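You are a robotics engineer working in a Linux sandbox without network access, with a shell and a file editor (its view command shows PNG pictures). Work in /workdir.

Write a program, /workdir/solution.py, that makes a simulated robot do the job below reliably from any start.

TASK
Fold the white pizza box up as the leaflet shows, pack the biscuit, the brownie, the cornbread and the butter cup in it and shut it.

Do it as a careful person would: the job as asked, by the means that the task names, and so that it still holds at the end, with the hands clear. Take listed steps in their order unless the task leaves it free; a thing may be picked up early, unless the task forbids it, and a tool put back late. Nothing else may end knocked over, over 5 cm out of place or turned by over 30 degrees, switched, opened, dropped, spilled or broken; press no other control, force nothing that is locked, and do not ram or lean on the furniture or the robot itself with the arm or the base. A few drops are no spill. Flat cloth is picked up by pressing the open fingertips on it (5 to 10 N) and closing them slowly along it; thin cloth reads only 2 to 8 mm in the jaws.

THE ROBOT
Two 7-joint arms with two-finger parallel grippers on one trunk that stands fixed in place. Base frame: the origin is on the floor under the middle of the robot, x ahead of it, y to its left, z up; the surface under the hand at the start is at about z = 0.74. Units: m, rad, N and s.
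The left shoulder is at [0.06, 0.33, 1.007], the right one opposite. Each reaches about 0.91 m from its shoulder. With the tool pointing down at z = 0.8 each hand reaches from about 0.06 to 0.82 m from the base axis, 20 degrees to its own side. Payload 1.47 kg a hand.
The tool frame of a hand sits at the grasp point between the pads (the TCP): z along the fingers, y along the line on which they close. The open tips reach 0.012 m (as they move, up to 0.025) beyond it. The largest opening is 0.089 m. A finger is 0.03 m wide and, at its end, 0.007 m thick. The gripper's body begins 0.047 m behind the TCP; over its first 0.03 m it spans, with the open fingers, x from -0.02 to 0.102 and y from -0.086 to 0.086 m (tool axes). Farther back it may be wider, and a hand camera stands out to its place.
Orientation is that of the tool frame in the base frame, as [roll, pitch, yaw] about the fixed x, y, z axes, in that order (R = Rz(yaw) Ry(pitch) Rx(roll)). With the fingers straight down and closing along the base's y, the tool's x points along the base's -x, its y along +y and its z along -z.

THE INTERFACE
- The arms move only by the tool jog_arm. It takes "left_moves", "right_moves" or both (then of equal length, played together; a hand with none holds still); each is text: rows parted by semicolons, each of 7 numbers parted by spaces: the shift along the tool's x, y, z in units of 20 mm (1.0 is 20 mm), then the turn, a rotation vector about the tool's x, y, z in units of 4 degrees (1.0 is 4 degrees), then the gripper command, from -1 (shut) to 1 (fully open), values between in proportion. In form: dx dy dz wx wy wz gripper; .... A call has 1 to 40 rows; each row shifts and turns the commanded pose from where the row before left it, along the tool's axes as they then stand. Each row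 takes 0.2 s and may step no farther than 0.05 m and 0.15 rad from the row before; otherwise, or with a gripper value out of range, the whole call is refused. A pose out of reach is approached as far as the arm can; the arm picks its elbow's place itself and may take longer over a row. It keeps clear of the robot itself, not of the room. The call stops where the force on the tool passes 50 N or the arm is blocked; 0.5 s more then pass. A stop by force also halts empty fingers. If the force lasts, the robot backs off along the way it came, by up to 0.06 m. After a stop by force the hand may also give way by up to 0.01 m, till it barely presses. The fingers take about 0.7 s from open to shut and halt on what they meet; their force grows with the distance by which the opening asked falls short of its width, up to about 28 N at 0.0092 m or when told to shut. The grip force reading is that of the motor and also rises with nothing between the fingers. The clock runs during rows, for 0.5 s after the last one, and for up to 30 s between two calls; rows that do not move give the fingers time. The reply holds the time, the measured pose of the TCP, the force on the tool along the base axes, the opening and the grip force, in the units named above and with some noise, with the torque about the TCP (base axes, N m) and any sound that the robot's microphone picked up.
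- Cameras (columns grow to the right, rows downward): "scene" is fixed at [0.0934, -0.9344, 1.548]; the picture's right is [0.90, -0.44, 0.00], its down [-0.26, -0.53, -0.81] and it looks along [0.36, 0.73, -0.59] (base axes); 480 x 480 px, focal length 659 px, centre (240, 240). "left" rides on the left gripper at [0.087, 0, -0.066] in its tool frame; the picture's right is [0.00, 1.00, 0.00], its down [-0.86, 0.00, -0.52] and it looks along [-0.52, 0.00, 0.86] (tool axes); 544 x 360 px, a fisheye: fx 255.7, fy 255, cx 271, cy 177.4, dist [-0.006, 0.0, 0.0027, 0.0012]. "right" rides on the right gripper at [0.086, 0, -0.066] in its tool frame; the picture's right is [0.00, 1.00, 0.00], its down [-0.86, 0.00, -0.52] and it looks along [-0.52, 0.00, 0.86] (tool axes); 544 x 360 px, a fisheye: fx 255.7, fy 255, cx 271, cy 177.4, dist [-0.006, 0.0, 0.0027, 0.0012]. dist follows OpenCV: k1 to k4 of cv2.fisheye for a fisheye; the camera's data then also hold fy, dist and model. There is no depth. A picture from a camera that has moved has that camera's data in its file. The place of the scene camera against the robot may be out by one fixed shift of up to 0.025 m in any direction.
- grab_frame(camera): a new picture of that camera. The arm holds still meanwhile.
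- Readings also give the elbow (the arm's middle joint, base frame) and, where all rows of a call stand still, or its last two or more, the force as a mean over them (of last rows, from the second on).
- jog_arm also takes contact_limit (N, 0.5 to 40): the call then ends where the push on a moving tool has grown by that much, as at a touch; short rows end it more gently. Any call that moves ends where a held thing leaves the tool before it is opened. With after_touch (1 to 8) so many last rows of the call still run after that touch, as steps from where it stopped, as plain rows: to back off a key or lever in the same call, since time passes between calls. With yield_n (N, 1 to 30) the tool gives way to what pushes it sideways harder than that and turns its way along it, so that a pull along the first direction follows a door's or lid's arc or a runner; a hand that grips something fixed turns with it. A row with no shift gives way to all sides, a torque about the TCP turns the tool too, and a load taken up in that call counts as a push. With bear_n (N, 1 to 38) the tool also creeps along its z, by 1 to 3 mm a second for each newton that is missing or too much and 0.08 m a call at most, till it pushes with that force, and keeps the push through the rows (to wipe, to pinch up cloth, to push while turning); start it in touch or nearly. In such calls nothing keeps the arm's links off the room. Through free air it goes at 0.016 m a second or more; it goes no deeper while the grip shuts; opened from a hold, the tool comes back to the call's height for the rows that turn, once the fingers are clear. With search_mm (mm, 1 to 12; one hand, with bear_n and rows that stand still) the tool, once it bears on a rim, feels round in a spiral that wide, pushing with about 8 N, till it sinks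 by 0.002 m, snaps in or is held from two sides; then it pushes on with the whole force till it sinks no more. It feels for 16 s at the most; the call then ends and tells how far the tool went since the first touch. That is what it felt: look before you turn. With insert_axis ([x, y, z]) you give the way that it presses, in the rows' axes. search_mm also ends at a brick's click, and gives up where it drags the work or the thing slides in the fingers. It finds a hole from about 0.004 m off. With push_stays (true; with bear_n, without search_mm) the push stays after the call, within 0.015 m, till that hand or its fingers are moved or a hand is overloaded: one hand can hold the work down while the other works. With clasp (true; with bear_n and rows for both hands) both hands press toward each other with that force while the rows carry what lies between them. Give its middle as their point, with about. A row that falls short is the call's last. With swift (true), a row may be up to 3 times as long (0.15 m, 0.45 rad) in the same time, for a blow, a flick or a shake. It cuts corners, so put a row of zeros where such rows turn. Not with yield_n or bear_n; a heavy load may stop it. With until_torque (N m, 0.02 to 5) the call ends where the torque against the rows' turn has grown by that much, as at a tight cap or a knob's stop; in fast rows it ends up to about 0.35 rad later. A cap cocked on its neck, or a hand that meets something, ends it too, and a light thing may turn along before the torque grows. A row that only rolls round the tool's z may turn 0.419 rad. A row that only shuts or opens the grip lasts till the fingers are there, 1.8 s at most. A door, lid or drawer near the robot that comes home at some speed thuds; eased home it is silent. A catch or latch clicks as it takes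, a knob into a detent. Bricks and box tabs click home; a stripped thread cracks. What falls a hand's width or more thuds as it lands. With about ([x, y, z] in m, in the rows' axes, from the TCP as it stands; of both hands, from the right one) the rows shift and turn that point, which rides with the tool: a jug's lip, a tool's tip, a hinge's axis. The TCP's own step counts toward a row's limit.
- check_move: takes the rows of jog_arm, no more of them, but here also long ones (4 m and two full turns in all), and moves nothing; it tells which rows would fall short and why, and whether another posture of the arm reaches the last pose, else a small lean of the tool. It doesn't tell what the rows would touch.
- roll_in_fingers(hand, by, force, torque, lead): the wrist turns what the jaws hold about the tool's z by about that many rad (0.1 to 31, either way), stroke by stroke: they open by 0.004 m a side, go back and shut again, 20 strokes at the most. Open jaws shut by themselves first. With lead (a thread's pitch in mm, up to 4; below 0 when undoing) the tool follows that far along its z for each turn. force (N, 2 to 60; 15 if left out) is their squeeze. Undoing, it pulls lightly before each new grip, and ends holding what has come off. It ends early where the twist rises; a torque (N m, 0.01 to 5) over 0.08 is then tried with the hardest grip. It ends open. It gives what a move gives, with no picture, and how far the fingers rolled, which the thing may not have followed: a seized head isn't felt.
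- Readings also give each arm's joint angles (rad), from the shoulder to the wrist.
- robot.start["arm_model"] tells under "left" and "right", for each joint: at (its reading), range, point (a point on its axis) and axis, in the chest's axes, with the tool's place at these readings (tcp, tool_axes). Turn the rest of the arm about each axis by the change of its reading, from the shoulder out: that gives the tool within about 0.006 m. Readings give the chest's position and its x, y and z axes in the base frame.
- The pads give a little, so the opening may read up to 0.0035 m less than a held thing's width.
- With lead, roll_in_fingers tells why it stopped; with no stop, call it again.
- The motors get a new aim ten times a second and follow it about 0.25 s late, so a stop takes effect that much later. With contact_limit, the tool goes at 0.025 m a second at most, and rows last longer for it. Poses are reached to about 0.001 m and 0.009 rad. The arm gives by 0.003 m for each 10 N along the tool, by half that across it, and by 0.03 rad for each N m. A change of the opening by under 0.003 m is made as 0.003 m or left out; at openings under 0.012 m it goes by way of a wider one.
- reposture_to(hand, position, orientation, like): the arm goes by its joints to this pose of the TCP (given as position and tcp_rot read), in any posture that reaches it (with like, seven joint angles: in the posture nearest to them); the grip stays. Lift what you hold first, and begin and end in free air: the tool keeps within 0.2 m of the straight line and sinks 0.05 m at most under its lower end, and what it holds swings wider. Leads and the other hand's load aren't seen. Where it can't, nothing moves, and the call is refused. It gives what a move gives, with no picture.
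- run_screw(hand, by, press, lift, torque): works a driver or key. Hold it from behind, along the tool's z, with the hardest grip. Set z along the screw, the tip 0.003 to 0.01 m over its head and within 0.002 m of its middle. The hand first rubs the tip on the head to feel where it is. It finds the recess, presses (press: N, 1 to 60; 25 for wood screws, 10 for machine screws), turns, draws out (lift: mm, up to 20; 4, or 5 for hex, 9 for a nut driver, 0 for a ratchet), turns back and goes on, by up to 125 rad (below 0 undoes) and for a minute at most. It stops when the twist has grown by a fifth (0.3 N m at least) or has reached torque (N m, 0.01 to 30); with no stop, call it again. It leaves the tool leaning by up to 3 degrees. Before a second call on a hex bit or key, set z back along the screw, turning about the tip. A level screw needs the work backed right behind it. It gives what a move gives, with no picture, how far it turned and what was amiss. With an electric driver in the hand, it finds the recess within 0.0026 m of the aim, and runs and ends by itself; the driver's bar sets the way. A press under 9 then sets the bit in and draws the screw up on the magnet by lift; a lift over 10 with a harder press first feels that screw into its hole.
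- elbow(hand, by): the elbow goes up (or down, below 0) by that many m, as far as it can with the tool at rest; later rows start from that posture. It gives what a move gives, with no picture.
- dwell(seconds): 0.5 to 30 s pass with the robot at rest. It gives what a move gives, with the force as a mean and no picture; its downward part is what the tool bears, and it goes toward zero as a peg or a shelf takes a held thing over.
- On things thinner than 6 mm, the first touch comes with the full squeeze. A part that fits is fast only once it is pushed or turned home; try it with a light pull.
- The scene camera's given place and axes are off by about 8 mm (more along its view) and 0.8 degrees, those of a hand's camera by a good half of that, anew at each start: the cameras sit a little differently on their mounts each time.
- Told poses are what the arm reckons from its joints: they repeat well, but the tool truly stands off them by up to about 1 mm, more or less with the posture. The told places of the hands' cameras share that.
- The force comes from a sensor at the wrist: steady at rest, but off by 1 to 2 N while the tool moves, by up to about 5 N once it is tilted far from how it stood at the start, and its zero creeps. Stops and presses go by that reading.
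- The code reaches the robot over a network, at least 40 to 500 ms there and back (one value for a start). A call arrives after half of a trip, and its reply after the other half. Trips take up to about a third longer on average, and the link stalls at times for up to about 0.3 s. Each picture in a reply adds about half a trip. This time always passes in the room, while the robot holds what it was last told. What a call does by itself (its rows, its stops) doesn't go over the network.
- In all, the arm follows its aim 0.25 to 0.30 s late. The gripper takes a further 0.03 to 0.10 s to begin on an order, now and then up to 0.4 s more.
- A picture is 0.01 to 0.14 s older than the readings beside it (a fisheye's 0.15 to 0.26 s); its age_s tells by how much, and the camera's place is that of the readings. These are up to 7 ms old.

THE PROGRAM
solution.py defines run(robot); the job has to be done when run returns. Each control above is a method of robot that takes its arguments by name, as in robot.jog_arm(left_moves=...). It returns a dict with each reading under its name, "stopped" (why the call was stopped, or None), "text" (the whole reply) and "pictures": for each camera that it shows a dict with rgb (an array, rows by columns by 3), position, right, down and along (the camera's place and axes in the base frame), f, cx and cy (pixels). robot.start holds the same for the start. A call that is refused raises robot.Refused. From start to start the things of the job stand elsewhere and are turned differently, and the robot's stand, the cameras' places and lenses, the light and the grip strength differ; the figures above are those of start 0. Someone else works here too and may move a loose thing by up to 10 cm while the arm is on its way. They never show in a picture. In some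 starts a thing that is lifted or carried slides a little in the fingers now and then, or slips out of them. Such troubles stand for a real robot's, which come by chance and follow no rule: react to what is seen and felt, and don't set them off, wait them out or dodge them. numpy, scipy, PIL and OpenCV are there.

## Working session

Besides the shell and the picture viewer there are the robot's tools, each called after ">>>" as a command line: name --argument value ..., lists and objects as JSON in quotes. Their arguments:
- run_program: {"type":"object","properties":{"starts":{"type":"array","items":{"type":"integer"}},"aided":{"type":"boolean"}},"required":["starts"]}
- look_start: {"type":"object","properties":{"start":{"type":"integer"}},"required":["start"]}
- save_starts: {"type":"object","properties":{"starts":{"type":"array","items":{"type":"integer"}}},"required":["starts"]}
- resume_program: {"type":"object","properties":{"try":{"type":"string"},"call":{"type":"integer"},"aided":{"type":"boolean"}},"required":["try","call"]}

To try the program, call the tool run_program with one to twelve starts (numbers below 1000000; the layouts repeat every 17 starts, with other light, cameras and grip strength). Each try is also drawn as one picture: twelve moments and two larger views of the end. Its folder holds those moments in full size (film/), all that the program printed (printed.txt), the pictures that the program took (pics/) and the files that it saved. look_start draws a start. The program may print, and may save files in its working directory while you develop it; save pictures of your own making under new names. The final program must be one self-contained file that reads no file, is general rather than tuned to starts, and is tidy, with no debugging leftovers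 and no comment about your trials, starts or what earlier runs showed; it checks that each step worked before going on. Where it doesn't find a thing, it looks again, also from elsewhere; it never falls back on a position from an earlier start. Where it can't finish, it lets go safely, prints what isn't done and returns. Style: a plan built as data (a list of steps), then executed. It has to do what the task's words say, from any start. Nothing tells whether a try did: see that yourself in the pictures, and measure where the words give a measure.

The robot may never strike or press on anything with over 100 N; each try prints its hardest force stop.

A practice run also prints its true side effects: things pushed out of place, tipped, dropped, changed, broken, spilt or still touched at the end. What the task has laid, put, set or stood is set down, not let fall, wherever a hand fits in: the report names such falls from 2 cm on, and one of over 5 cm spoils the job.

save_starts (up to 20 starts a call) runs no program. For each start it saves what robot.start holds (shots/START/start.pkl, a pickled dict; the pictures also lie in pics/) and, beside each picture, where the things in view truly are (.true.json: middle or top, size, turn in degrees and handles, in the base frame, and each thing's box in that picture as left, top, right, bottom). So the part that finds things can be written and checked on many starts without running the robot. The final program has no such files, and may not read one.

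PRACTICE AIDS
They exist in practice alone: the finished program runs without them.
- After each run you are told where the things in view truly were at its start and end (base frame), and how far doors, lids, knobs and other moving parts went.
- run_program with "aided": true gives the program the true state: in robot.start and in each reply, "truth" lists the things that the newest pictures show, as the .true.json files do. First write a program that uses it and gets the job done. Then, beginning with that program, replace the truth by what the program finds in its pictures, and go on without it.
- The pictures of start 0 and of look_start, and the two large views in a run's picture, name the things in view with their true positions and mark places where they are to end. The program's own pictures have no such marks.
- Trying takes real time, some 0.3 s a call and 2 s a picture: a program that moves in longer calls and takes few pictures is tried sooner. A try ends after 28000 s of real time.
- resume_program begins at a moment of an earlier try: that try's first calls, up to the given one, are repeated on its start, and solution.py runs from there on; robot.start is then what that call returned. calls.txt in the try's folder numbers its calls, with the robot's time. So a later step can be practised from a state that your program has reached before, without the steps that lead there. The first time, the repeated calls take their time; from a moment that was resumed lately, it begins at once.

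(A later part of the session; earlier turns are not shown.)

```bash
def lift_edge(rig, arm, lift, lean):
    arm.travel(lift.start.moved(70 * Z), 90)
    rig.locate(*rig.arms)
    arm.move(lift.start.moved(32 * Z))
    arm.ease_to(lift.start.moved(5 * Z))
    table = max(arm.tip[2], -0.7) if arm.touches(lift.start.moved(-4 * Z), 2.5, 2.5) else 0.5
    offset = table * Z
    arm.move(lift.start.moved(offset + 0.5 * Z), lift.pose(0, 1, -5).moved(offset), step=3.5)
    for share in 0.6, 1, 1:
        arm.move(*[lift.pose(0, 1, -5, push=share).moved(offset)] * 3, step=3.5, swing=2.5)
        missing = share * lift.push + arm.force @ lift.inward
        SAY("push", arm)
        offset = offset + np.clip(missing / 2.2, -3, 2.5) * lift.inward
    way = [pose.moved(offset) for pose in lift.way(lean)]
    for part in way[:3], way[3:5], way[5:8], way[8:11], way[11:]:
        arm.move(*part, step=3.5, swing=2.5)
        SAY("walk", arm)
    if -arm.force @ lift.inward < 0.8:
        raise Failed("the edge slipped off the fingers")


def side_pose(side, angle, lean, push=0):
    """The fingertips' leading corner on the outside of a side wall that stands at this angle."""
    lift = side_lift(side)
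    along = sin(angle) * Z - cos(angle) * lift.inward
    outward = -sin(angle) * lift.inward - cos(angle) * Z
    turn = rot(np.cross(Z, lift.inward), -lean)
    touch = 47.5 * along - 5 * turn @ Z if angle < 90 - lean else 41 * along
    tip = lift.crease + HALF_CARD * (Z + outward) + touch - 15.3 * turn @ lift.inward
    opening = np.interp(angle, (45, 90), (lift.opening, 0)) if push else 0
    return Pose(tip, turn @ down(0), opening, -push * outward)


def fold_side(rig, side):
    right = rig.right
    right.release()
    right.travel(Pose(point(-40, -190, 110), down(0), 0), 110)
    rig.left.press(LEFT_PRESS[side], 90)
    if side == FAR:
        right.travel(Pose(point(120, -140, 110), down(0), 40), 110)
    lean = np.clip((700 - right.bearing(side_lift(side).start.tip)[0]) / 5, 0, 15)
    lift_edge(rig, right, side_lift(side), lean)
    right.move(*[side_pose(side, angle, np.clip(120 - angle, 0, lean), 3)
                 for angle in np.linspace(55, 140, 10)])
    rig.box.folds["side", side] = 77
    rig.wait(6)
    SAY("peak", right)
    right.move(*[side_pose(side, angle, 0) for angle in (120, 100, 80, 62)])
    right.travel(Pose(point(110 * side, -150, 90), down(0), 0), 75)


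def shift_box(rig, work):
    """Slide the box by its near wall to where the hands have reach and room for the coming work."""
    box, right = rig.box, rig.right
    places = grid(box.place + 20 * Y, (70, 60, 21), (10, 10, 3))
    places = places[(abs(places - rig.first_place - 20 * Y) <= (68, 65, 28)).all(1)]
    obstacles = rig.obstacles()
    edges = box_edges(box.folds, 1e4 * Z)[0, on_outline(box.folds, 1e4 * Z)][::2]
    effort = np.linalg.norm((places - box.place) * (1, 1, 4), axis=1)
    cost = 0.05 * effort + (effort > 1) + 3 * crowding(obstacles, edges, places, 14)
    for name, poses in work:
        costs = []
        for pose in poses:
            points = hand_at(pose)
            costs.append(getattr(rig, name).strain(pose, places)
                         + 3 * crowding(obstacles, points[points[:, 2] < 115], places, 16))
        cost += np.min(costs, 0)
    goal = places[cost.argmin()]
    SAY(f"shift {goal - box.place} cost {cost.min():.0f} was {cost[effort.argmin()]:.0f}")
    if effort[cost.argmin()] < 1:
        return
    hold_near_side(rig)
    grip = right.pose
    box.place = goal
    right.move(grip, step=6, swing=1.5)
    SAY("shifted", right)
    right.release()


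def clear_left(rig):
    rig.left.release()
    rig.left.travel(Pose(point(-30, 200, 110), down(45), 0), 110)


def hold_near_side(rig):
    if rig.right.pinching == "near side":
        return
    rig.right.release()
    clear_left(rig)
    rig.right.travel(SIDE_PINCH.moved(point(-7, 0, 60)), 80)
    rig.locate(*rig.arms)
    rig.right.ease_to(SIDE_PINCH.moved(point(-7, 0, 3)))
    rig.right.move(SIDE_PINCH._replace(opening=24), step=4)
    rig.right.pinch("near side")
    rig.box.folds["side", NEAR] = 85


def ear_pose(arm, side, end, angle, gap=0):
    """The shut fingers against the outside of an ear that stands at this angle."""
    turn = down(60 * end)
    outward = side * cos(angle) * X + end * sin(angle) * Y
    along = end * cos(angle) * Y - side * sin(angle) * X
    thickness = np.max([(15, 6.3, 0), (8, 12.5, 0)] @ abs(outward @ turn))
    tip = point(side * HALF_WIDTH, end * 93, 10) + 38 * along + (HALF_CARD + thickness + gap) * outward
    distance, bearing = arm.bearing(tip)
    return Pose(tip, down(60 * end, max(0, distance - 690) / 4.3, bearing + 180), 0)


def fold_ear(rig, side, end, peak):
    if end == BACK:
        arm = rig.right
        rig.left.press(LEFT_PRESS[FAR], 90)
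    else:
        arm = rig.left
        hold_floor(rig)
    start = ear_pose(arm, side, end, 0, 24)
    arm.travel(start.moved(65 * Z), 75)
    rig.locate(*rig.arms)
    arm.ease_to(start)
    arm.move(*[ear_pose(arm, side, end, angle) for angle in np.linspace(0, peak, 12)], step=14)
    rig.box.folds["ear", side, end] = 0.55 * peak
    rig.wait(2)
    SAY("ear", arm)
    way = [ear_pose(arm, side, end, angle) for angle in np.linspace(peak - 20, 40, 5)]
    arm.move(*way, way[-1].moved(65 * Z))


def hold_floor(rig):
    if not rig.right.pressing:
        clear_left(rig)
        rig.right.press(RIGHT_PRESS, 85)


def raise_front(rig):
    left, obstacles = rig.left, rig.obstacles()
    hold_floor(rig)

    def cost(u):
        start = front_lift(u).start
        return left.strain(start, rig.box.place) + crowding(obstacles, hand_at(start), rig.box.place, 12)

    u = min(FRONT_SPOTS, key=cost)
    lift_edge(rig, left, front_lift(u), 15)
    left.move(*[Pose(point(u, HALF_DEPTH + 97 * cos(angle) + 14, 97 * sin(angle) - 14), down(-90, 10, 90))
                for angle in (75, 85, 93)])
    rig.box.folds["front"] = 47
    rig.wait(5)
    SAY("up", left)
    left.move(left.pose.moved(75 * Y))


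ROLL_U = 10


def roll_pose(v, z, lean, opening=0, push=0, ease=0):
    """The left hand over the front wall with its inner finger here; ease leans it to the near side."""
    turn = rot(X, -lean)
    tip = point(ROLL_U, v, z) + turn @ point(0, opening / 2, 15 * sin(ease))
    return Pose(tip, turn @ down(0, ease, 180), opening, -push * Z)


def roll_front(rig):
    """Bend the front wall's upper half over the ears and down, and squeeze it against them."""
    left = rig.left
    hold_near_side(rig)
    ease = min(range(0, 17, 4), key=lambda e: left.strain(roll_pose(53, 16, 0, 44, 0, e), rig.box.place))

    def poses(*rows):
        return [roll_pose(*row, ease=ease) for row in rows]

    left.travel(*poses((185, 100, 15)), 110)
    rig.locate(*rig.arms)
    left.move(*poses((190, 52, 15), (165, 55, 15), (145, 66, 15), (120, 78, 15), (97, 84, 15),
                     (82, 78, 20, 0, 3), (70, 68, 22, 0, 4), (64, 58, 22, 0, 5)), step=10)
    left.move(*poses((64, 50, 15, 0, 5)), step=4)
    rig.wait(3)
    SAY(f"level ease {ease}", left)
    left.move(*poses((66, 62, 20), (73, 72, 20)), step=6)
    left.move(*poses(*[(73, 72, 20, opening) for opening in (14, 24, 34, 44)]))
    left.move(*poses((67, 66, 25, 44, 2), (62, 56, 25, 44, 3), (59, 44, 22, 44, 5), (56, 34, 18, 44, 5)),
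              step=3)
    SAY("b", left)
    if left.force[2] > 18:
        raise Failed("the inner wall jams on an ear")
    left.move(*poses((54, 24, 8, 44, 3), (53, 16, 0, 44, 3), (53, 7, 0, 44)), step=5)
    SAY("down", left)
    left.move(*poses((72, 6, 0, 26)))
    left.move(*poses((93, 4.5, 0)) * 5)
    left.pinching, width = "front wall", left.width
    SAY(f"shut {width:.1f}", left)
    rig.box.folds.update({"front": 90, "ledge": 85, "inner": 95, ("side", FAR): 88,
                          ("ear", NEAR, FRONT): 90, ("ear", FAR, FRONT): 90})
    left.release()
    if width > 13:
        raise Failed("the inner wall did not come down")


def seat_tabs(rig):
    """Press on the rolled wall till its tabs click into the floor."""
    left = rig.left
    hold_near_side(rig)
    distance, bearing = left.bearing(point(ROLL_U, 91, 0))
    lean = max(0, distance - 685) / 4.3
    top = Pose(point(ROLL_U, 91, 52 + 15 * sin(lean)), down(0, lean, 180), 0)
    left.travel(top.moved(14 * Z), 66)
    if not left.touches(top.moved(-7 * Z), 4, 4):
        raise Failed("the front wall is not under the fingers")
    left.move(Pose(left.tip, push=-20 * Z), step=2)
    SAY("seat", left)
    left.move(top.moved(18 * Z))


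E
cat > src/f_lid.py <<'E'
# --------------------------------------------------------------------------------- folding the lid

def lid_frame(back, lid):
    """A point on the lid's crease, and axes across the lid, out of its inside and along it."""
    return point(0, -HALF_DEPTH - WALL * cos(back), HALF_CARD + WALL * sin(back)), rot(X, 90 - back - lid)


def wing_pose(side, back, lid, twist=0, along=150, opening=0):
    """The jaws round a wing of the lid, the fingers lying along its crease."""
    crease, axes = lid_frame(back, lid)
    turn = axes @ rot(Z, side * twist)
    tip = crease + axes @ point(side * LID_HALF_WIDTH, 0, along) + turn @ (24 * side * X)
    return Pose(tip, turn @ down(0, 20 if side == NEAR else 0, 180), opening)


def hook_pose(angle, radius, opening):
    """The lower finger under the near wing, while lid and back wall lie in one plane at this angle."""
    turn = rot(X, 50)
    tip = point(-111, -HALF_DEPTH - radius * cos(angle), radius * sin(angle)) + turn @ Y * opening / 2
    return Pose(tip, turn @ down(0, 20, 180), opening)


def flap_pose(back, lid, bend=0, along=12, opening=0):
    """The jaws round the lid's flap."""
    crease, axes = lid_frame(back, lid)
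    turn = axes @ rot(X, -bend)
    tip = crease + axes @ point(-20, 0, LID_LENGTH) + turn @ Z * along
    return Pose(tip, turn @ down(0, 10, 180), opening)


def hold_front(rig, u, lean):
    left = rig.left
    if left.pinching:
        return
    lean = max(lean, (left.bearing(point(u, 93, 0))[0] - 685) / 3.5)
    grip = Pose(point(u, 93, 17), down(0, lean, 180), 36)
    left.travel(grip.moved(60 * Z), 90)
    rig.locate(*rig.arms)
    left.ease_to(grip)
    left.pinch("front wall", 12)


def view_lid(rig):
    """Measure how the back wall and the lid stand."""
    rig.right.release()
    rig.right.travel(Pose(point(30, -200, 290), down(-20), 50), 290)
    rig.locate(rig.right, loose="back")
    return rig.box.folds["back"], rig.box.folds["lid"]


def raise_lid(rig):
    """Tip the tray so that the lid leaves the table, take the near wing and lead the lid upright."""
    left, right = rig.left, rig.right
    right.release()
    right.travel(Pose(point(-40, -250, 130), down(0), 80), 130)
    hold_front(rig, 0, 0)
    level, pivot, tilt = left.pose, 98 * Y, rot(X, -12)
    left.move(Pose(pivot + tilt @ (level.tip - pivot), tilt @ level.turn), swing=2.5)
    right.travel(hook_pose(9, 232, 80), 150)
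    right.move(hook_pose(11, 192, 80), step=10)
    SAY("under", right)
    left.move(level, swing=2.5)
    right.move(*[hook_pose(*row) for row in
                 ((22, 195, 70), (33, 196, 45), (41, 197, 24), (42, 197, 14), (40, 197, 14))], step=12)
    rig.box.folds.update(back=35, lid=0)
    right.pinch("near wing")
    SAY("pinched", right)
    right.move(*[wing_pose(NEAR, back, 8) for back in (40, 50, 60, 70, 82, 92)], step=15, swing=4)
    rig.wait(6)
    SAY("led", right)
    right.move(*[wing_pose(NEAR, back, 2) for back in (85, 75, 66, 58)])


def fold_wing(rig, side):
    right = rig.right
    if side == NEAR and right.pinching:
        back, lid = 58, 0
    else:
        back, lid = view_lid(rig)
        hold_front(rig, 0, 0)
        right.travel(wing_pose(side, back, lid, 0, 205, 50), 290)
        right.ease_to(wing_pose(side, back, lid, 0, 150, 50))
        right.pinch("wing")
    right.move(*[wing_pose(side, back, lid, twist) for twist in np.linspace(0, 100, 9)])
    rig.box.folds["wing", side] = 57
    rig.wait(5)
    SAY(f"twisted {right.width:.1f}", right)
    right.move(wing_pose(side, back, lid, 80), wing_pose(side, back, lid, 59))
    right.release()


def fold_flap(rig):
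    right = rig.right
    back, lid = view_lid(rig)
    hold_front(rig, 0, 0)
    right.travel(flap_pose(back, lid, 0, 60, 50), 290)
    right.ease_to(flap_pose(back, lid, 0, 12, 50))
    right.pinch("flap")
    right.move(*[flap_pose(back, lid, bend) for bend in np.linspace(0, 100, 9)], swing=5)
    rig.box.folds["flap"] = 57
    rig.wait(5)
    SAY(f"bent {right.width:.1f}", right)
    right.move(flap_pose(back, lid, 80), flap_pose(back, lid, 58))
    view_lid(rig)


# ----------------------------------------------------------------------------------------- packing

SLOTS = [point(u, v, 2.8) for v in (-41, 36) for u in (39, -39)]


def food_pose(spot, azimuth, lean, opening=None):
    """The fingers either side of a food that stands on this spot."""
    turn, low = down(azimuth, lean, azimuth + 180), lean / 3
    return Pose(spot + (4 + (15 - low) * sin(lean)) * Z + low * turn[:, 0], turn, opening)


def plan_carry(rig, food, spots, spot_costs):
    """The easiest way to bring the food to one of the spots: cost, arm, pick pose, put pose."""
    place, obstacles = rig.box.place, rig.obstacles(without=food, box=True)
    x, y, yaw = rig.foods[food.name]
    source = local(point(x, y, TABLE + 2.8 * is_inside(rig, food, 90)), place)

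    def cost(arm, pose, room):
        roll = wrap(heading(pose.turn[:, 0]) - arm.bearing(pose.tip)[1])
        strain = max(arm.strain(pose, place), arm.strain(pose.moved(68 * Z), place))
        points = hand_at(pose._replace(opening=food.opening + room))
        return (10 * strain + abs(roll) / 30 + 10 * max(abs(roll) - 135, 0)
                + crowding(obstacles, points, place, 14) ** 2)

    fits = [(spot, azimuth, extra + 2 * crowding(obstacles, spot + food.top @ rot(Z, -azimuth), place, 13) ** 2)
            for spot, extra in zip(spots, spot_costs) for azimuth in range(-135, 180, 15)]
    fits = sorted(fits, key=lambda fit: fit[2])[:70]
    plans = []
    for arm in rig.arms:
        for lean in 0, 10, 20, 30, 38, 45:
            picks = [food_pose(source, yaw - place[2] + turn, lean) for turn in range(0, 360, food.period)]
            pick_cost, pick = min(((cost(arm, pose, 22), pose) for pose in picks), key=first)
            puts = [(food_pose(spot, azimuth, lean), extra) for spot, azimuth, extra in fits]
            put_cost, put = min(((cost(arm, pose, 9) + extra, pose) for pose, extra in puts), key=first)
            plans.append((pick_cost + put_cost + lean / 2, arm, pick, put))
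    return min(plans, key=first)


def first(items):
    return items[0]


def is_inside(rig, food, half_width):
    points = local(placed(food.top, rig.foods[food.name]), rig.box.place)
    return abs(points[:, :2] - (0, -2)).max() < half_width


def choose_carry(rig, food):
    """Straight into the tray if one hand can do that, else to a spot where the right one can go on."""
    plan = plan_carry(rig, food, SLOTS, (0, 0, 8, 8))
    if plan[0] < 110:
        return plan
    spots = local(rig.free_spots, rig.box.place)
    spots = spots[abs(spots).max(1) > 130]
    relay = plan_carry(rig, food, spots, [max(rig.right.bearing(spot)[0] - 660, 0) for spot in spots])
    return relay if rig.right.bearing(relay[2].tip)[0] > 690 else plan


def park(arm):
    arm.release()
    spot = local(point(430, 400 * arm.side, TABLE + 270), arm.rig.box.place)
    if np.linalg.norm(arm.pose.tip - spot) > 30:
        arm.travel(Pose(spot, arm.rig.axes.T @ down(0), 0), 200)


def spot_food(rig, arm, food):
    """Look where the food is now, and tell whether that is where it was thought to be."""
    before = rig.foods[food.name]
    rig.foods[food.name] = place = find_food(arm.look(), food, before, 160)
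    FOODLOG(rig, food)
    if place is None:
        park(rig.right)
        search_table(rig, [food])
        return False
    turned = abs(wrap(place[2] - before[2], food.period))
    return np.linalg.norm(place[:2] - before[:2]) < 4 and turned < 8


def grip_gently(arm, food, pose):
    """Close in small steps till the pads just bear; the jaws need a run-up of 3 mm for each."""
    for opening in food.opening - 0.45 * np.arange(7):
        arm.move(*[pose._replace(opening=opening + 5)] * 3)
        arm.move(*[pose._replace(opening=opening)] * 4)
        if arm.reading("grasp_force") >= food.grip:
            arm.load = food, pose
            SAY(f"grip {opening:.1f} {arm.width:.1f} {arm.reading('grasp_force')}", arm)
            return
    arm.move(pose._replace(opening=food.opening + 15))
    raise Failed(f"the {food.name} is not between the fingers")


def pack(rig, food):
    rig.left.release()
    for _ in range(8):
        cost, arm, pick, put = choose_carry(rig, food)
        SAY(f"carry {arm.name} cost {cost:.0f} {pick.tip} {put.tip} lean {np.degrees(np.arccos(-pick.turn[2, 2])):.0f}")
        park(rig.right if arm is rig.left else rig.left)
        opened = pick._replace(opening=food.opening + 22)
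        arm.travel(opened.moved(55 * Z), 90 if arm is rig.left else 130)
        if not spot_food(rig, arm, food):
            continue
        if is_inside(rig, food, 80) and min(np.linalg.norm((pick.tip - SLOTS)[:, :2], axis=1)) < 12:
            return
        arm.move(opened.moved(28 * Z), step=10)
        if not spot_food(rig, arm, food):
            continue
        if arm.touches(opened, 3, 2.5):
            raise Failed(f"the fingers did not pass the {food.name}")
        grip_gently(arm, food, pick)
        arm.set_down(put)
        arm.move(arm.pose._replace(tip=put.tip + 70 * Z))
        x, y, _ = placed(put.tip, rig.box.place)[0]
        rig.foods[food.name] = point(x, y, heading(rig.axes @ put.turn[:, 0]))
        spot_food(rig, arm, food)
        if is_inside(rig, food, 80):
            return
    raise Failed(f"the {food.name} is not in the tray")


# ---------------------------------------------------------------------------------------- shutting

def closing_frame(slope):
    return lid_frame(min(slope, 89), max(slope - 89, 0))


def corner_pose(slope, along, lean, u=115, swivel=0, gap=0):
    """The open right hand behind the lid: one finger on its outside, the other at the far wing."""
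    crease, axes = closing_frame(slope)
    turn = axes @ rot(Z, swivel) @ rot(X, slope - 90 + lean) @ down(90)
    touch = crease + axes @ point(u - 85 * cos(swivel), -HALF_CARD - gap, along)
    return Pose(touch + turn @ point(-15, 42.5, 0), turn, 85)


def near_wing_pose(slope, u, depth):
    """The shut left fingers against the near wing, so far out from the lid's inside."""
    crease, axes = closing_frame(slope)
    turn = rot(X, -30) @ down(0, 20, 180)
    return Pose(crease + axes @ point(-u, depth, 135) - 15 * turn[:, 0], turn, 0)


def tuck_pose(slope, along, gap=0):
    """The open left hand with one finger on the lid and the other in front of its flap."""
    crease, axes = lid_frame(90, slope - 90)
    turn = axes @ rot(X, 62) @ down(0, 15, 180)
    touch = crease + axes @ point(0, -HALF_CARD - gap, along - 50 * cos(28))
    return Pose(touch + turn @ point(15, -25, 0), turn, 50)


def lower_lid(rig):
    """Push the lid over, squeeze its wings from both sides and lead them in between the walls."""
    left, right = rig.left, rig.right
    clear_left(rig)
    slope = sum(view_lid(rig))
    hold_front(rig, -55, 20)
    rig.locate(*rig.arms)
    right.travel(corner_pose(slope, 215, 45, gap=28), 290)
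    right.move(corner_pose(slope, 160, 45, gap=28))
    way = ((50, 160, 45), (65, 155, 45), (80, 145, 40), (95, 135, 35), (108, 135, 25),
           (120, 135, 20, 112, 14), (128, 135, 15, 110, 28))
    right.move(*[corner_pose(*row) for row in way if row[0] > slope], step=15, swing=5)
    rig.wait(3)
    SAY("over", right)
    left.release()
    left.move(Pose(point(-125, 103, 88), opening=0), near_wing_pose(128, 125, 26), near_wing_pose(128, 108, 19))
    for k in 0.25, 0.5, 0.75, 1:
        rig.move_both([near_wing_pose(128, 108 - 28 * k, 19 + 4 * k)], [corner_pose(128, 135, 15, 110 - 34 * k, 28)], 3)
    SAY("in", left, right)
    for slope in 133, 138, 143, 150:
        rig.move_both([near_wing_pose(slope, 80, 23)], [corner_pose(slope, 135, 12, 76, 28)], 4)
        SAY(f"slope {slope}", right)
        if right.force[2] > 9:
            raise Failed("a wing stands on a side wall")
    rig.move_both([near_wing_pose(160, 100, 26)], [corner_pose(160, 135, 12, 100, 15)], 6)
    rig.wait(3)
    right.move(corner_pose(160, 135, 12, 100, 15, 15), step=4)
    rig.box.folds.update({"back": 88, "lid": 70, ("wing", NEAR): 88, ("wing", FAR): 88})


def shut_lid(rig):
    """Back the box with the right hand; the left tucks the flap in and presses the lid home."""
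    left, right = rig.left, rig.right
    turn = down(90, 25, -90)
    backing = Pose(point(0, -98, 32) - 15 * turn[:, 0], turn, 70)
    right.move(right.pose.moved(point(15, -20, 45)), backing.moved(point(0, -27, 88)))
    left.move(left.pose.moved(point(-15, 0, 70)))
    rig.locate(*rig.arms)
    right.move(backing.moved(-27 * Y), backing)
    left.move(tuck_pose(158, 220, 45), tuck_pose(158, 220, 3))
    left.move(*[tuck_pose(160, along) for along in (205, 195, 185, 172)], step=4)
    SAY("tucked", left, right)
    left.move(*[tuck_pose(slope, 172) for slope in (164, 167, 169, 171)], step=4)
    SAY("down", left, right)
    left.move(tuck_pose(171, 190, 3), tuck_pose(171, 190, 25), Pose(point(0, 65, 95), down(0, 15, 180), 0))
    left.move(Pose(point(0, 65, 53)), step=4)
    rig.wait(5)
    SAY("pressed", left, right)
    left.move(Pose(point(0, 65, 70)), Pose(point(-60, 160, 160)))
    right.move(backing.moved(-27 * Y), backing.moved(point(0, -50, 170)))
    rig.box.folds.update(back=88, lid=92, flap=88)
    rig.locate(*rig.arms)


def clear_hands(rig):
    for arm in rig.arms:
        park(arm)


# ---------------------------------------------------------------------------------------- the plan

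TRAY_WORK = [
    ("right", [side_lift(FAR).start]),
    ("right", [side_lift(FAR).start.moved(90 * Z)]),
    ("right", [Pose(point(-130, -131, 10), down(-60), 0)]),
    ("left", [LEFT_PRESS[FAR]]),
    ("left", [front_lift(u).start for u in FRONT_SPOTS]),
    ("left", [roll_pose(53, 16, 0, 44, ease=8)]),
]
LID_WORK = [
    ("right", [hook_pose(9, 232, 80)]),
    ("right", [wing_pose(NEAR, 58, 0)]),
    ("right", [wing_pose(FAR, 35, 0, 0, 205, 50)]),
    ("left", [Pose(point(0, 93, 77), down(0, 8, 180), 36)]),
]


class Step(NamedTuple):
    title: str
    action: Callable
    arguments: tuple = ()


PLAN = [
    Step("find the blank, the leaflet and the foods", survey),
    Step("fold the near side up", fold_side, (NEAR,)),
    Step("bring the blank within reach", shift_box, (TRAY_WORK,)),
    Step("fold the far side up", fold_side, (FAR,)),
    Step("turn the far back ear in", fold_ear, (FAR, BACK, 162)),
    Step("turn the near back ear in", fold_ear, (NEAR, BACK, 162)),
    Step("turn the far front ear in", fold_ear, (FAR, FRONT, 115)),
    Step("turn the near front ear in", fold_ear, (NEAR, FRONT, 115)),
    Step("raise the front wall", raise_front),
    Step("roll the front wall over the ears", roll_front),
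    Step("seat its tabs", seat_tabs),
    Step("bring the lid within reach", shift_box, (LID_WORK,)),
    Step("raise the back wall and the lid", raise_lid),
    Step("fold the near wing in", fold_wing, (NEAR,)),
    Step("fold the far wing in", fold_wing, (FAR,)),
    Step("fold the flap in", fold_flap),
    *[Step(f"pack the {food.name}", pack, (food,)) for food in FOODS],
    Step("lower the lid with its wings inside", lower_lid),
    Step("tuck the flap in and press the lid shut", shut_lid),
    Step("take the hands away", clear_hands),
]


E
cat > dev/devrun.py <<'E'
import pickle, traceback
np.set_printoptions(precision=1, suppress=True, linewidth=200)
DBG=[]; _L=open('log.txt','w'); _T={}; _seen={}; _rec=[]; _rig=[]
def P(*a): print(*a,file=_L,flush=True)
NM={('side',-1):('right side','ns'),('side',1):('left side','fs'),('ear',-1,1):('right front ear','nfe'),('ear',1,1):('left front ear','ffe'),('ear',-1,-1):('right back ear','nbe'),('ear',1,-1):('left back ear','fbe'),'front':('front wall','fw'),'ledge':('wall top','wt'),'inner':('inner wall','iw'),'back':('back wall','bw'),'lid':('lid','lid'),('wing',-1):('right lid wing','nw'),('wing',1):('left lid wing','fwg'),'flap':('lid flap','fl')}
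class Spy:
    def __init__(s,r): s.r=r; s.start=dict(r.start); s.Refused=r.Refused; s.n=0; s.note(r.start)
    def note(s,o):
        if o.get('truth'):
            if o.get('time',0)-_T.get('t',-9)>1.5: _T.clear()
            _T.update({t['name'].replace('white pizza box ',''):t for t in o['truth']}); _T['t']=o.get('time',0)
    def __getattr__(s,k):
        def f(**kw):
            o=getattr(s.r,k)(**kw); s.n+=1; s.note(o)
            if k!='grab_frame':
                ex=[l[:170] for l in o['text'].split('\n') if l and not l.startswith(('left_','right_','chest','time','left joints','right joints','stops so far')) and 'by as much as was asked' not in l]
                ex=[re.sub(r'stopped in row (\d+) .*left the tool.*',r'LT\1',l) for l in ex]
                if ex and k!='dwell': P('   !!',*ex)
            return o
        return f
def truth_place():
    t=_T.get('white pizza box')
    if t: return np.array([t['centre'][0]*1000,t['centre'][1]*1000,wrap(t['yaw']-180)])
def err(rig):
    t=truth_place()
    return '' if t is None else 'e%s'%np.r_[local(point(*t[:2],TABLE),rig.box.place)[:2],t[2]-rig.box.place[2]]
def SAY(tag,*arms):
    rig=_rig[0]; ch={v:_T[k]['now'] for k,v in NM.values() if k in _T and abs(_T[k]['now']-_seen.get(v,0))>1.5}; _seen.update(ch)
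    P(re.sub(r'\[ +','[',re.sub(' +',' ',' '.join([tag,*['%s%s F%s'%(a.name[0].upper(),a.tip,a.force) for a in arms],err(rig),*['%s=%.0f'%x for x in ch.items()]]))))
def LOG(rig,views,place,folds,score,count):
    _rec.append(dict(pics=[v.picture for v in views],mounts=[v.mount.copy() for v in views],place=place,folds=folds,truth=dict(_T),got=rig.box.place,step=_rig[1]))
    off=['%s~%.0f'%(NM[k][1],a) for k,a in rig.box.folds.items() if NM[k][0] in _T and abs(a-_T[NM[k][0]]['now'])>5]
    SAY(' loc %.2f %d '%(score,count)+' '.join(off))
def FOODLOG(rig,food):
    t=_T.get(food.name); p=rig.foods[food.name]
    P('  food',None if p is None else p if t is None else np.r_[p[:2]-np.array(t['centre'][:2])*1000,wrap(p[2]-t['yaw'],food.period)],'%.1f'%DBG[0][0] if DBG else '',t and (local(np.array(t['centre'])*1000,rig.box.place),t['tilt']))
def state(rig):
    return dict(place=rig.box.place,folds=dict(rig.box.folds),rig={k:getattr(rig,k) for k in('first_place','fixtures','free_spots')},foods=dict(rig.foods),
        arms=[dict(mount=a.mount.copy(),opening=a.opening,pinching=a.pinching,pressing=a.pressing and tuple(a.pressing)) for a in rig.arms],model=rig.readings['arm_model'])
def run(robot):
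    spy=Spy(robot); st=None; i0=0; states={}
    if 'left_position' not in spy.start: spy.start.update(robot.dwell(seconds=.5))
    if spy.start['time']>1:
        import base64,zlib
        S=pickle.loads(zlib.decompress(base64.b64decode(RESUME))); i0,st=min(S,key=lambda x:abs(x[1]['time']-spy.start['time'])); spy.start['arm_model']=st['model']; spy.n=st['call']
    rig=Rig(spy); _rig[:]=[rig,0]
    if st:
        rig.box.place,rig.box.folds,rig.foods=st['place'],st['folds'],st['foods']; vars(rig).update(st['rig'])
        for a,d in zip(rig.arms,st['arms']):
            vars(a).update(d)
            if a.pressing: a.pressing=min([*LEFT_PRESS.values(),RIGHT_PRESS],key=lambda p:np.abs(p.tip-d['pressing'][0]).sum())
    try:
        for i,step in list(enumerate(PLAN))[i0:LAST]:
            _rig[1]=i; states[i]=dict(state(rig),time=rig.readings['time'],call=spy.n)
            P('#%d %s call %d t=%.0f'%(i,step.title,spy.n,rig.readings['time']))
            if 'attempt' in globals():
                if not attempt(rig,step): raise Failed('gave up')
            else: step.action(rig,*step.arguments)
        SAY('END')
    except Exception as e:
        P('EXC',repr(e)[:300],[(f.name,f.lineno) for f in traceback.extract_tb(e.__traceback__)][1:]); SAY('at',*rig.arms); P([np.degrees(a.reading('joint angles')).round() for a in rig.arms])
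    if type(robot).__name__!='Fake':
        for c in('scene','left','right'): spy.grab_frame(camera=c)
        SAY('last'); pickle.dump(_rec,open('rec.pkl','wb')); pickle.dump(states,open('states.pkl','wb'))
E
python3 - <<'E'
s=open('/workdir/src/c2_things.py').read()
a=s.index('def find_food'); b=s.index('def find_leaflet')
s=s[:a]+'''def find_food(view, food, around, radius):
    """The food's place, if the view shows it within the radius round a point."""
    found = []
    for level in 0.22, 0.35, 0.48, 0.62:
        mask = (view.tints @ food.edge_tint > level).astype(np.uint8)
        for contour in cv2.findContours(mask, cv2.RETR_LIST, cv2.CHAIN_APPROX_NONE)[0]:
            if not 30 < len(contour) < 900 or cv2.contourArea(contour, oriented=True) > 0:
                continue
            contour = contour[:, 0]
            middle = (contour.min(0) + contour.max(0)) / 2
            guess = ground_point(view, middle, 18)
            inner, outer = (view.tint_at(middle + k * (contour - middle)) for k in (0.5, 1.4))
            if (np.linalg.norm(guess[:2] - around[:2]) < radius
                    and (abs(np.median(inner, 0) - food.tint) < (0.2, 0.33)).all()
                    and np.percentile(outer[:, 1], 30) < 0.19):
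                found.append(fit_food(view, food, contour, guess))
    miss, place = min(found, key=first, default=(np.inf, None))
    DBG[:] = sorted(found, key=first)
    return place if miss < 1.6 else None


'''+s[b:]
open('/workdir/src/c2_things.py','w').write(s)
E
cat > mk.sh <<'E'
# usage: sh mk.sh [LAST] [run:step ...]
cd /workdir; cat src/*.py dev/devrun.py > tmp/all.py; cat src/a_head.py src/b_box.py src/c_see.py src/c2_things.py src/d_arm.py src/e_tray.py src/f_lid.py $(ls src/g_*.py 2>/dev/null) dev/devrun.py > solution.py; echo "LAST=${1:-99}" >> solution.py; [ $# -gt 0 ] && shift
python3 - "$@" <<'P'
import sys,pickle,zlib,base64
S=[]
for a in sys.argv[1:]:
    r,i=a.split(':'); st=pickle.load(open(f'runs/{r}/states.pkl','rb'))[int(i)]; S.append((int(i),st)); print(r,'call',st['call'])
if S: open('solution.py','a').write('RESUME=%r\n'%base64.b64encode(zlib.compress(pickle.dumps(S))))
P
E
cat > dev/fake2.py <<'E'
"""kinematic stand-in for the whole program"""
import sys; sys.argv,args=sys.argv[:1],sys.argv[1:]
src=open('/workdir/dev/fake.py').read().split("if __name__")[0].replace("('send','go','fly','still')","('call','play','move','travel','touches','ease_to','stay','f','run','attempt','unwind')").replace('"posture" not in tag','1')
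exec(src)
from scipy.spatial import cKDTree
code=open('/workdir/solution.py').read()
import re
code=re.sub(r'raise Failed\((?!f"\{control|\'gave)','Failed(',code).replace('if arm.reading("grasp_force") >= food.grip','if 1').replace('missing / 2.2','0')
tot={}
for n in eval(args[0]):
    S={}; exec(compile(code,'sol','exec'),S); f=Fake(n); b=LAY[n]['white pizza box']; tr=np.array([b['centre'][0]*1000,b['centre'][1]*1000,S['wrap'](b['yaw']-180)])
    def sw(s,*a): s.place=tr; return 1
    S['Box'].search_widely=sw; S['Box'].fit=lambda *a,**k:999; S['Rig'].locate=lambda *a,**k:None; S['Arm'].lost_load=lambda s:False
    V=[S['View'](f.start['pictures'][h],np.zeros(7)) for h in('left','right')]; fl=S['find_leaflet']; fc=S['find_clutter']
    S['find_leaflet']=lambda v,p:fl(V,p); S['find_clutter']=lambda v,p:fc(V[1],p)
    S['find_food']=lambda v,fd,around,r:around if r<200 else np.array([*np.array(LAY[n][fd.name]['centre'][:2])*1000,LAY[n][fd.name]['yaw']])
    S['run'](f); log=open('log.txt').read().split('\n')
    print(n,*[re.sub(r' e\[.*','',l)[6:] for l in log if l.startswith('shift ')],'|',*['%s%s/%s'%(l.split()[1][0],l.split()[3],l.split('lean ')[1].split()[0]) for l in log if l.startswith('carry')],*[l for l in log if l.startswith('EXC')],flush=True)
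    for k,r in f.rep.items(): tot.setdefault(k,[]).append((n,*r))
print('time %.0f'%f.t)
for k,v in tot.items():
    v=np.array(v); i=[v[:,1].argmin(),v[:,2].argmax(),v[:,3].argmax(),v[:,4].argmax()]; bad=[v[i[0],1]<8,v[i[1],2]>1,v[i[2],3]>634,v[i[3],4]>140]
    if any(bad): print(k,WHO[k,int(v[i[0],0])] if bad[0] else '',*['%s %.0f(#%d)'%(t,v[j,c+1],v[j,0]) for c,(t,j,x) in enumerate(zip(('clear','ikerr','wrist','q7'),i,bad)) if x])
E
sh mk.sh; nproc; time python3 dev/fake2.py "[0,2,8,13]"
```

```text
2
0 [-10. 10. 0.] cost 2 was 29 | EXC ValueError('zero-size array to reduction operation minimum which has no identity') [('shift_box', 929), ('crowding', 795), ('_amin', 47)]
2 [-50. 30. 3.] cost 26 was 269 | EXC ValueError('zero-size array to reduction operation minimum which has no identity') [('shift_box', 929), ('crowding', 795), ('_amin', 47)]
8 [60. 40. -15.] cost 6 was 84 | EXC ValueError('zero-size array to reduction operation minimum which has no identity') [('shift_box', 929), ('crowding', 795), ('_amin', 47)]
13 [-30. -20. 0.] cost 3 was 116 | EXC ValueError('zero-size array to reduction operation minimum which has no identity') [('shift_box', 929), ('crowding', 795), ('_amin', 47)]
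time 328
survey:770  ikerr 99(#0) q7 188(#13)
survey:771  ikerr 99(#2) q7 177(#2)
fold_side:901>press:601  ikerr 99(#2) wrist 649(#2)
fold_side:901>press:602  ikerr 99(#2) wrist 649(#2)
fold_side:901>press:606  ikerr 99(#2) wrist 649(#2)
shift_box:935>hold_near_side:952>clear_left:944>release:648  ikerr 60(#2) wrist 649(#2)
shift_box:935>hold_near_side:952>clear_left:945  ikerr 61(#2) wrist 649(#2)
fold_ear:980  ikerr 99(#2)
fold_ear:982  ikerr 99(#2)
fold_ear:983  ikerr 99(#2)
fold_ear:988  ikerr 99(#2)
fold_ear:978>hold_floor:993>clear_left:944>release:648  ikerr 99(#2)
fold_ear:978>hold_floor:993>clear_left:945  ikerr 99(#2)
raise_front:1006>lift_edge:865  ikerr 99(#2)
raise_front:1006>lift_edge:867  ikerr 99(#2)
raise_front:1006>lift_edge:868  ikerr 99(#2)
raise_front:1006>lift_edge:869  ikerr 99(#2)
raise_front:1006>lift_edge:871  ikerr 99(#2)
raise_front:1006>lift_edge:873  ikerr 99(#2)
raise_front:1006>lift_edge:879  ikerr 99(#2)
raise_front:1007  wrist 642(#2)
raise_front:1012  ikerr 99(#2) wrist 636(#2)
roll_front:1028>hold_near_side:952>clear_left:945  ikerr 99(#2)
roll_front:1034  ikerr 99(#2)
roll_front:1036  ikerr 99(#2)
roll_front:1038  ikerr 99(#2)
roll_front:1041  ikerr 99(#2)
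roll_front:1042  ikerr 99(#2)
roll_front:1043  ikerr 99(#2)
roll_front:1048 L.bbox/R.cam clear 0(#2) ikerr 99(#2)
roll_front:1050 L.bbox/R.cam clear 4(#2) ikerr 99(#2)
roll_front:1051 L.body/R.cam clear 5(#2) ikerr 99(#2)
roll_front:1056>release:653 L.body/R.cam clear 5(#2) ikerr 99(#2)
roll_front:1056>release:654 L.body/R.cam clear 5(#2) ikerr 99(#2)
seat_tabs:1068 L.body/R.cam clear 7(#2) ikerr 99(#2)
seat_tabs:1069  ikerr 99(#2)
seat_tabs:1071  ikerr 99(#2)
seat_tabs:1073  ikerr 99(#2)
real	0m16.258s
user	0m16.006s
sys	0m0.332s
```

```bash
cd /workdir && ls -la . src dev && wc -l src/*.py && cat src/a_head.py src/b_box.py
```

```text
.:
total 112
drwxr-xr-x  9 agent agent  4096 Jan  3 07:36 .
drwxr-xr-x 22 root  root   4096 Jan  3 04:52 ..
drwxr-xr-x  2 agent agent  4096 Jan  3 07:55 dev
-rw-r--r--  1 agent agent   115 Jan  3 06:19 lg.sh
-rw-r--r--  1 agent agent   624 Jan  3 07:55 mk.sh
drwxr-xr-x  2 agent agent  4096 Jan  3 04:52 pics
drwxr-xr-x 58 agent agent  4096 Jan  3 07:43 runs
drwxr-xr-x 19 agent agent  4096 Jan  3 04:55 shots
-rw-r--r--  1 agent agent 66678 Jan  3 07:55 solution.py
drwxr-xr-x  2 agent agent  4096 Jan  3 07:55 src
drwxr-xr-x  3 agent agent  4096 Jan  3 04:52 start0
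drwxr-xr-x  2 agent agent  4096 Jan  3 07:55 tmp

dev:
total 180
drwxr-xr-x 2 agent agent  4096 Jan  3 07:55 .
drwxr-xr-x 9 agent agent  4096 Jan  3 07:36 ..
-rw-r--r-- 1 agent agent  4691 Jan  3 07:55 devrun.py
-rw-r--r-- 1 agent agent   836 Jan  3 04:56 e1.py
-rw-r--r-- 1 agent agent   932 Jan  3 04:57 e2.py
-rw-r--r-- 1 agent agent  1657 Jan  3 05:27 e3.py
-rw-r--r-- 1 agent agent  1229 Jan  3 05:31 e4.py
-rw-r--r-- 1 agent agent  1256 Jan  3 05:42 e5.py
-rw-r--r-- 1 agent agent  1471 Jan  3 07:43 e6.py
-rw-r--r-- 1 agent agent   462 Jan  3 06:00 e7.py
-rw-r--r-- 1 agent agent  1167 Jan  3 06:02 e8.py
-rw-r--r-- 1 agent agent  5201 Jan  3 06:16 fake.py
-rw-r--r-- 1 agent agent  2041 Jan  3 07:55 fake2.py
-rw-r--r-- 1 agent agent   976 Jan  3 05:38 lay2.py
-rw-r--r-- 1 agent agent 62012 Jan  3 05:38 layouts.pkl
-rw-r--r-- 1 agent agent   405 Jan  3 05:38 layouts.py
-rw-r--r-- 1 agent agent  1486 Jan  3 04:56 lib0.py
-rw-r--r-- 1 agent agent 11181 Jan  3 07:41 lib1.py
-rw-r--r-- 1 agent agent  1030 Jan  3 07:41 show.py
-rw-r--r-- 1 agent agent 11478 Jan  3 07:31 st.py
-rw-r--r-- 1 agent agent 11478 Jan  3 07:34 st_v1.py
-rw-r--r-- 1 agent agent  1602 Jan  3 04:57 vis.py

src:
total 84
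drwxr-xr-x 2 agent agent  4096 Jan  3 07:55 .
drwxr-xr-x 9 agent agent  4096 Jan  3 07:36 ..
-rw-r--r-- 1 agent agent  2603 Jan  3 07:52 a_head.py
-rw-r--r-- 1 agent agent  4140 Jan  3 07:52 b_box.py
-rw-r--r-- 1 agent agent  4600 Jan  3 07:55 c2_things.py
-rw-r--r-- 1 agent agent  6684 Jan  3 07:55 c_see.py
-rw-r--r-- 1 agent agent 14728 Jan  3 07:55 d_arm.py
-rw-r--r-- 1 agent agent 13975 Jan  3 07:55 e_tray.py
-rw-r--r-- 1 agent agent 15249 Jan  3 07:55 f_lid.py
   86 src/a_head.py
   95 src/b_box.py
   89 src/c2_things.py
  137 src/c_see.py
  329 src/d_arm.py
  339 src/e_tray.py
  361 src/f_lid.py
 1436 total
"""Fold the pizza box up, pack the four foods in it and shut it.

Lengths are in mm, angles in degrees and forces in N. Most places are given in the box's own frame:
the origin lies on the table under the middle of the box's floor, x runs from the near side wall to
the far one, y from the back wall to the front wall and z up.
"""
import re
from typing import Callable, NamedTuple, Optional

import cv2
import numpy as np
from scipy.ndimage import map_coordinates
from scipy.optimize import least_squares
from scipy.spatial import cKDTree
from scipy.spatial.transform import Rotation

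X, Y, Z = np.eye(3)
NEAR, FAR = -1, 1
BACK, FRONT = -1, 1
TABLE = 740.0


class Failed(Exception):
    """A step did not have the effect that it should have."""


# ---------------------------------------------------------------------------------------- geometry

def cos(angle):
    return np.cos(np.radians(angle))


def sin(angle):
    return np.sin(np.radians(angle))


def heading(vector):
    return np.degrees(np.arctan2(vector[1], vector[0]))


def wrap(angle, period=360):
    return (angle + period / 2) % period - period / 2


def unit(vector):
    return vector / np.linalg.norm(vector, axis=-1, keepdims=True)


def point(x, y, z):
    return np.array([x, y, z], float)


def rot(axis, angle):
    return Rotation.from_rotvec(axis * np.radians(angle)).as_matrix()


def placed(points, place):
    """Points of a thing in the base frame, for one place (x, y, yaw) on the table or for many."""
    x, y, yaw = np.moveaxis(np.asarray(place, float), -1, 0)[..., None]
    u, v, z = np.moveaxis(points, -1, 0)
    parts = x + u * cos(yaw) - v * sin(yaw), y + u * sin(yaw) + v * cos(yaw), TABLE + z
    return np.stack(np.broadcast_arrays(*parts), -1)


def local(points, place):
    """Points of the base frame in the frame of a thing at this place."""
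    return (points - point(place[0], place[1], TABLE)) @ rot(Z, place[2])


def grid(middle, reach, step):
    """Places round a middle one, so far out and so finely spaced in x, y and yaw."""
    axes = [m + s * np.arange(-(r // s), r // s + 1) for m, r, s in zip(middle, reach, step)]
    return np.stack(np.meshgrid(*axes), -1).reshape(-1, 3)


def lattice(low, high, spacing):
    """Points that fill the block between two corners."""
    axes = [np.linspace(a, b, int(np.ceil(abs(b - a) / spacing)) + 1) for a, b in zip(low, high)]
    return np.stack(np.meshgrid(*axes), -1).reshape(-1, 3)


def circle(radius, z):
    angles = np.arange(0, 360, 10)
    return np.column_stack([radius * cos(angles), radius * sin(angles), np.full(len(angles), z)])


# ----------------------------------------------------------------------------------------- the box

HALF_CARD = 1.4
HALF_WIDTH, HALF_DEPTH, WALL = 91.0, 96.5, 48.0
LID_HALF_WIDTH, LID_LENGTH = 87.0, 183.5


class Panel:
    """One convex piece of the flat blank, creased to its parent."""

    def __init__(self, parent, outward, corners):
        corners = np.array([(u, v, HALF_CARD) for u, v in corners])
        self.corners = corners[np.argsort(heading((corners - corners.mean(0)).T))]
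        self.sides = np.roll(self.corners, -1, 0) - self.corners
        self.parent = parent
        self.axis = np.cross(outward, Z)
        self.pivot = corners[np.argmin(corners @ outward)]
        counts = np.round(np.linalg.norm(self.sides, axis=1) / 7).astype(int)
        self.along = np.repeat(unit(self.sides), counts, 0)
        self.rim = np.array([corner + side * (i + 0.5) / count
                             for corner, side, count in zip(self.corners, self.sides, counts)
                             for i in range(count)])
        face = lattice(corners.min(0), corners.max(0), 9)
        self.face = np.vstack([self.rim, face[self.covers(face)]])

    def covers(self, points):
        return (np.cross(self.sides, points[:, None] - self.corners)[..., 2] > 0).all(1)


def cut_blank():
    def across(parent, outward, *corners):
        return Panel(parent, outward, [(side * u, v) for u, v in corners for side in (NEAR, FAR)])

    panels = {
        "floor": across(None, Y, (91, -96.5), (91, 96.5)),
        "front": across("floor", Y, (89, 96.5), (89, 144.5)),
        "ledge": across("front", Y, (89, 144.5), (89, 151.5)),
        "inner": across("ledge", Y, (88, 151.5), (86, 195)),
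        "back": across("floor", -Y, (89, -96.5), (89, -144.5)),
        "lid": across("back", -Y, (87, -144.5), (87, -328)),
        "flap": across("lid", -Y, (81, -328), (70, -365.5)),
    }
    wall = (91, -93), (139, -93), (139, 93), (91, 93)
    ear = (92, 93), (137, 93), (136.5, 130.5), (126, 149.5), (92, 149.5)
    wing = (87, -151), (105, -161.5), (117, -176.5), (126, -194.5), (126, -303.5), (87, -318)
    tab = (32, 195), (69, 195), (67, 198.5), (34, 198.5)
    for side in NEAR, FAR:
        panels["side", side] = Panel("floor", side * X, np.multiply(wall, (side, 1)))
        panels["wing", side] = Panel("lid", side * X, np.multiply(wing, (side, 1)))
        panels["tab", side] = Panel("inner", Y, np.multiply(tab, (side, 1)))
        for end in BACK, FRONT:
            panels["ear", side, end] = Panel(("side", side), end * Y, np.multiply(ear, (side, end)))
    return panels


BLANK = cut_blank()


def panel_frames(folds):
    """For each panel the turn and shift that take it from the flat blank to where it is folded."""
    frames = {None: (np.eye(3), np.zeros(3))}
    for name, panel in BLANK.items():
        turn, shift = frames[panel.parent]
        fold = rot(panel.axis, folds.get(name, 0))
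        frames[name] = turn @ fold, shift + turn @ (panel.pivot - fold @ panel.pivot)
        yield (panel, *frames[name])


def box_surface(folds):
    return np.vstack([panel.face @ turn.T + shift for panel, turn, shift in panel_frames(folds)])


def box_edges(folds, eye):
    """Points on the panels' edges, the way along the edge and the way off it as the eye sees it."""
    edges = []
    for panel, turn, shift in panel_frames(folds):
        points, along = panel.rim @ turn.T + shift, panel.along @ turn.T
        facing = np.sign((eye - points[0]) @ turn[:, 2])
        off = facing * unit(np.cross(points - eye, along))
        edges.append(np.stack([points + facing * HALF_CARD * turn[:, 2], along, off]))
    return np.concatenate(edges, 1)


def on_outline(folds, eye):
    """Which of the edge points have no card beside them, seen from the eye."""
    points, _, off = box_edges(folds, eye)
    free = np.ones(len(points), bool)
    for panel, turn, shift in panel_frames(folds):
        start = (eye - shift) @ turn
        for gap in 4, 8:
            rays = (points + gap * off - eye) @ turn
            free &= ~panel.covers(start + rays * (HALF_CARD - start[2]) / rays[:, 2:])
    return free
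```

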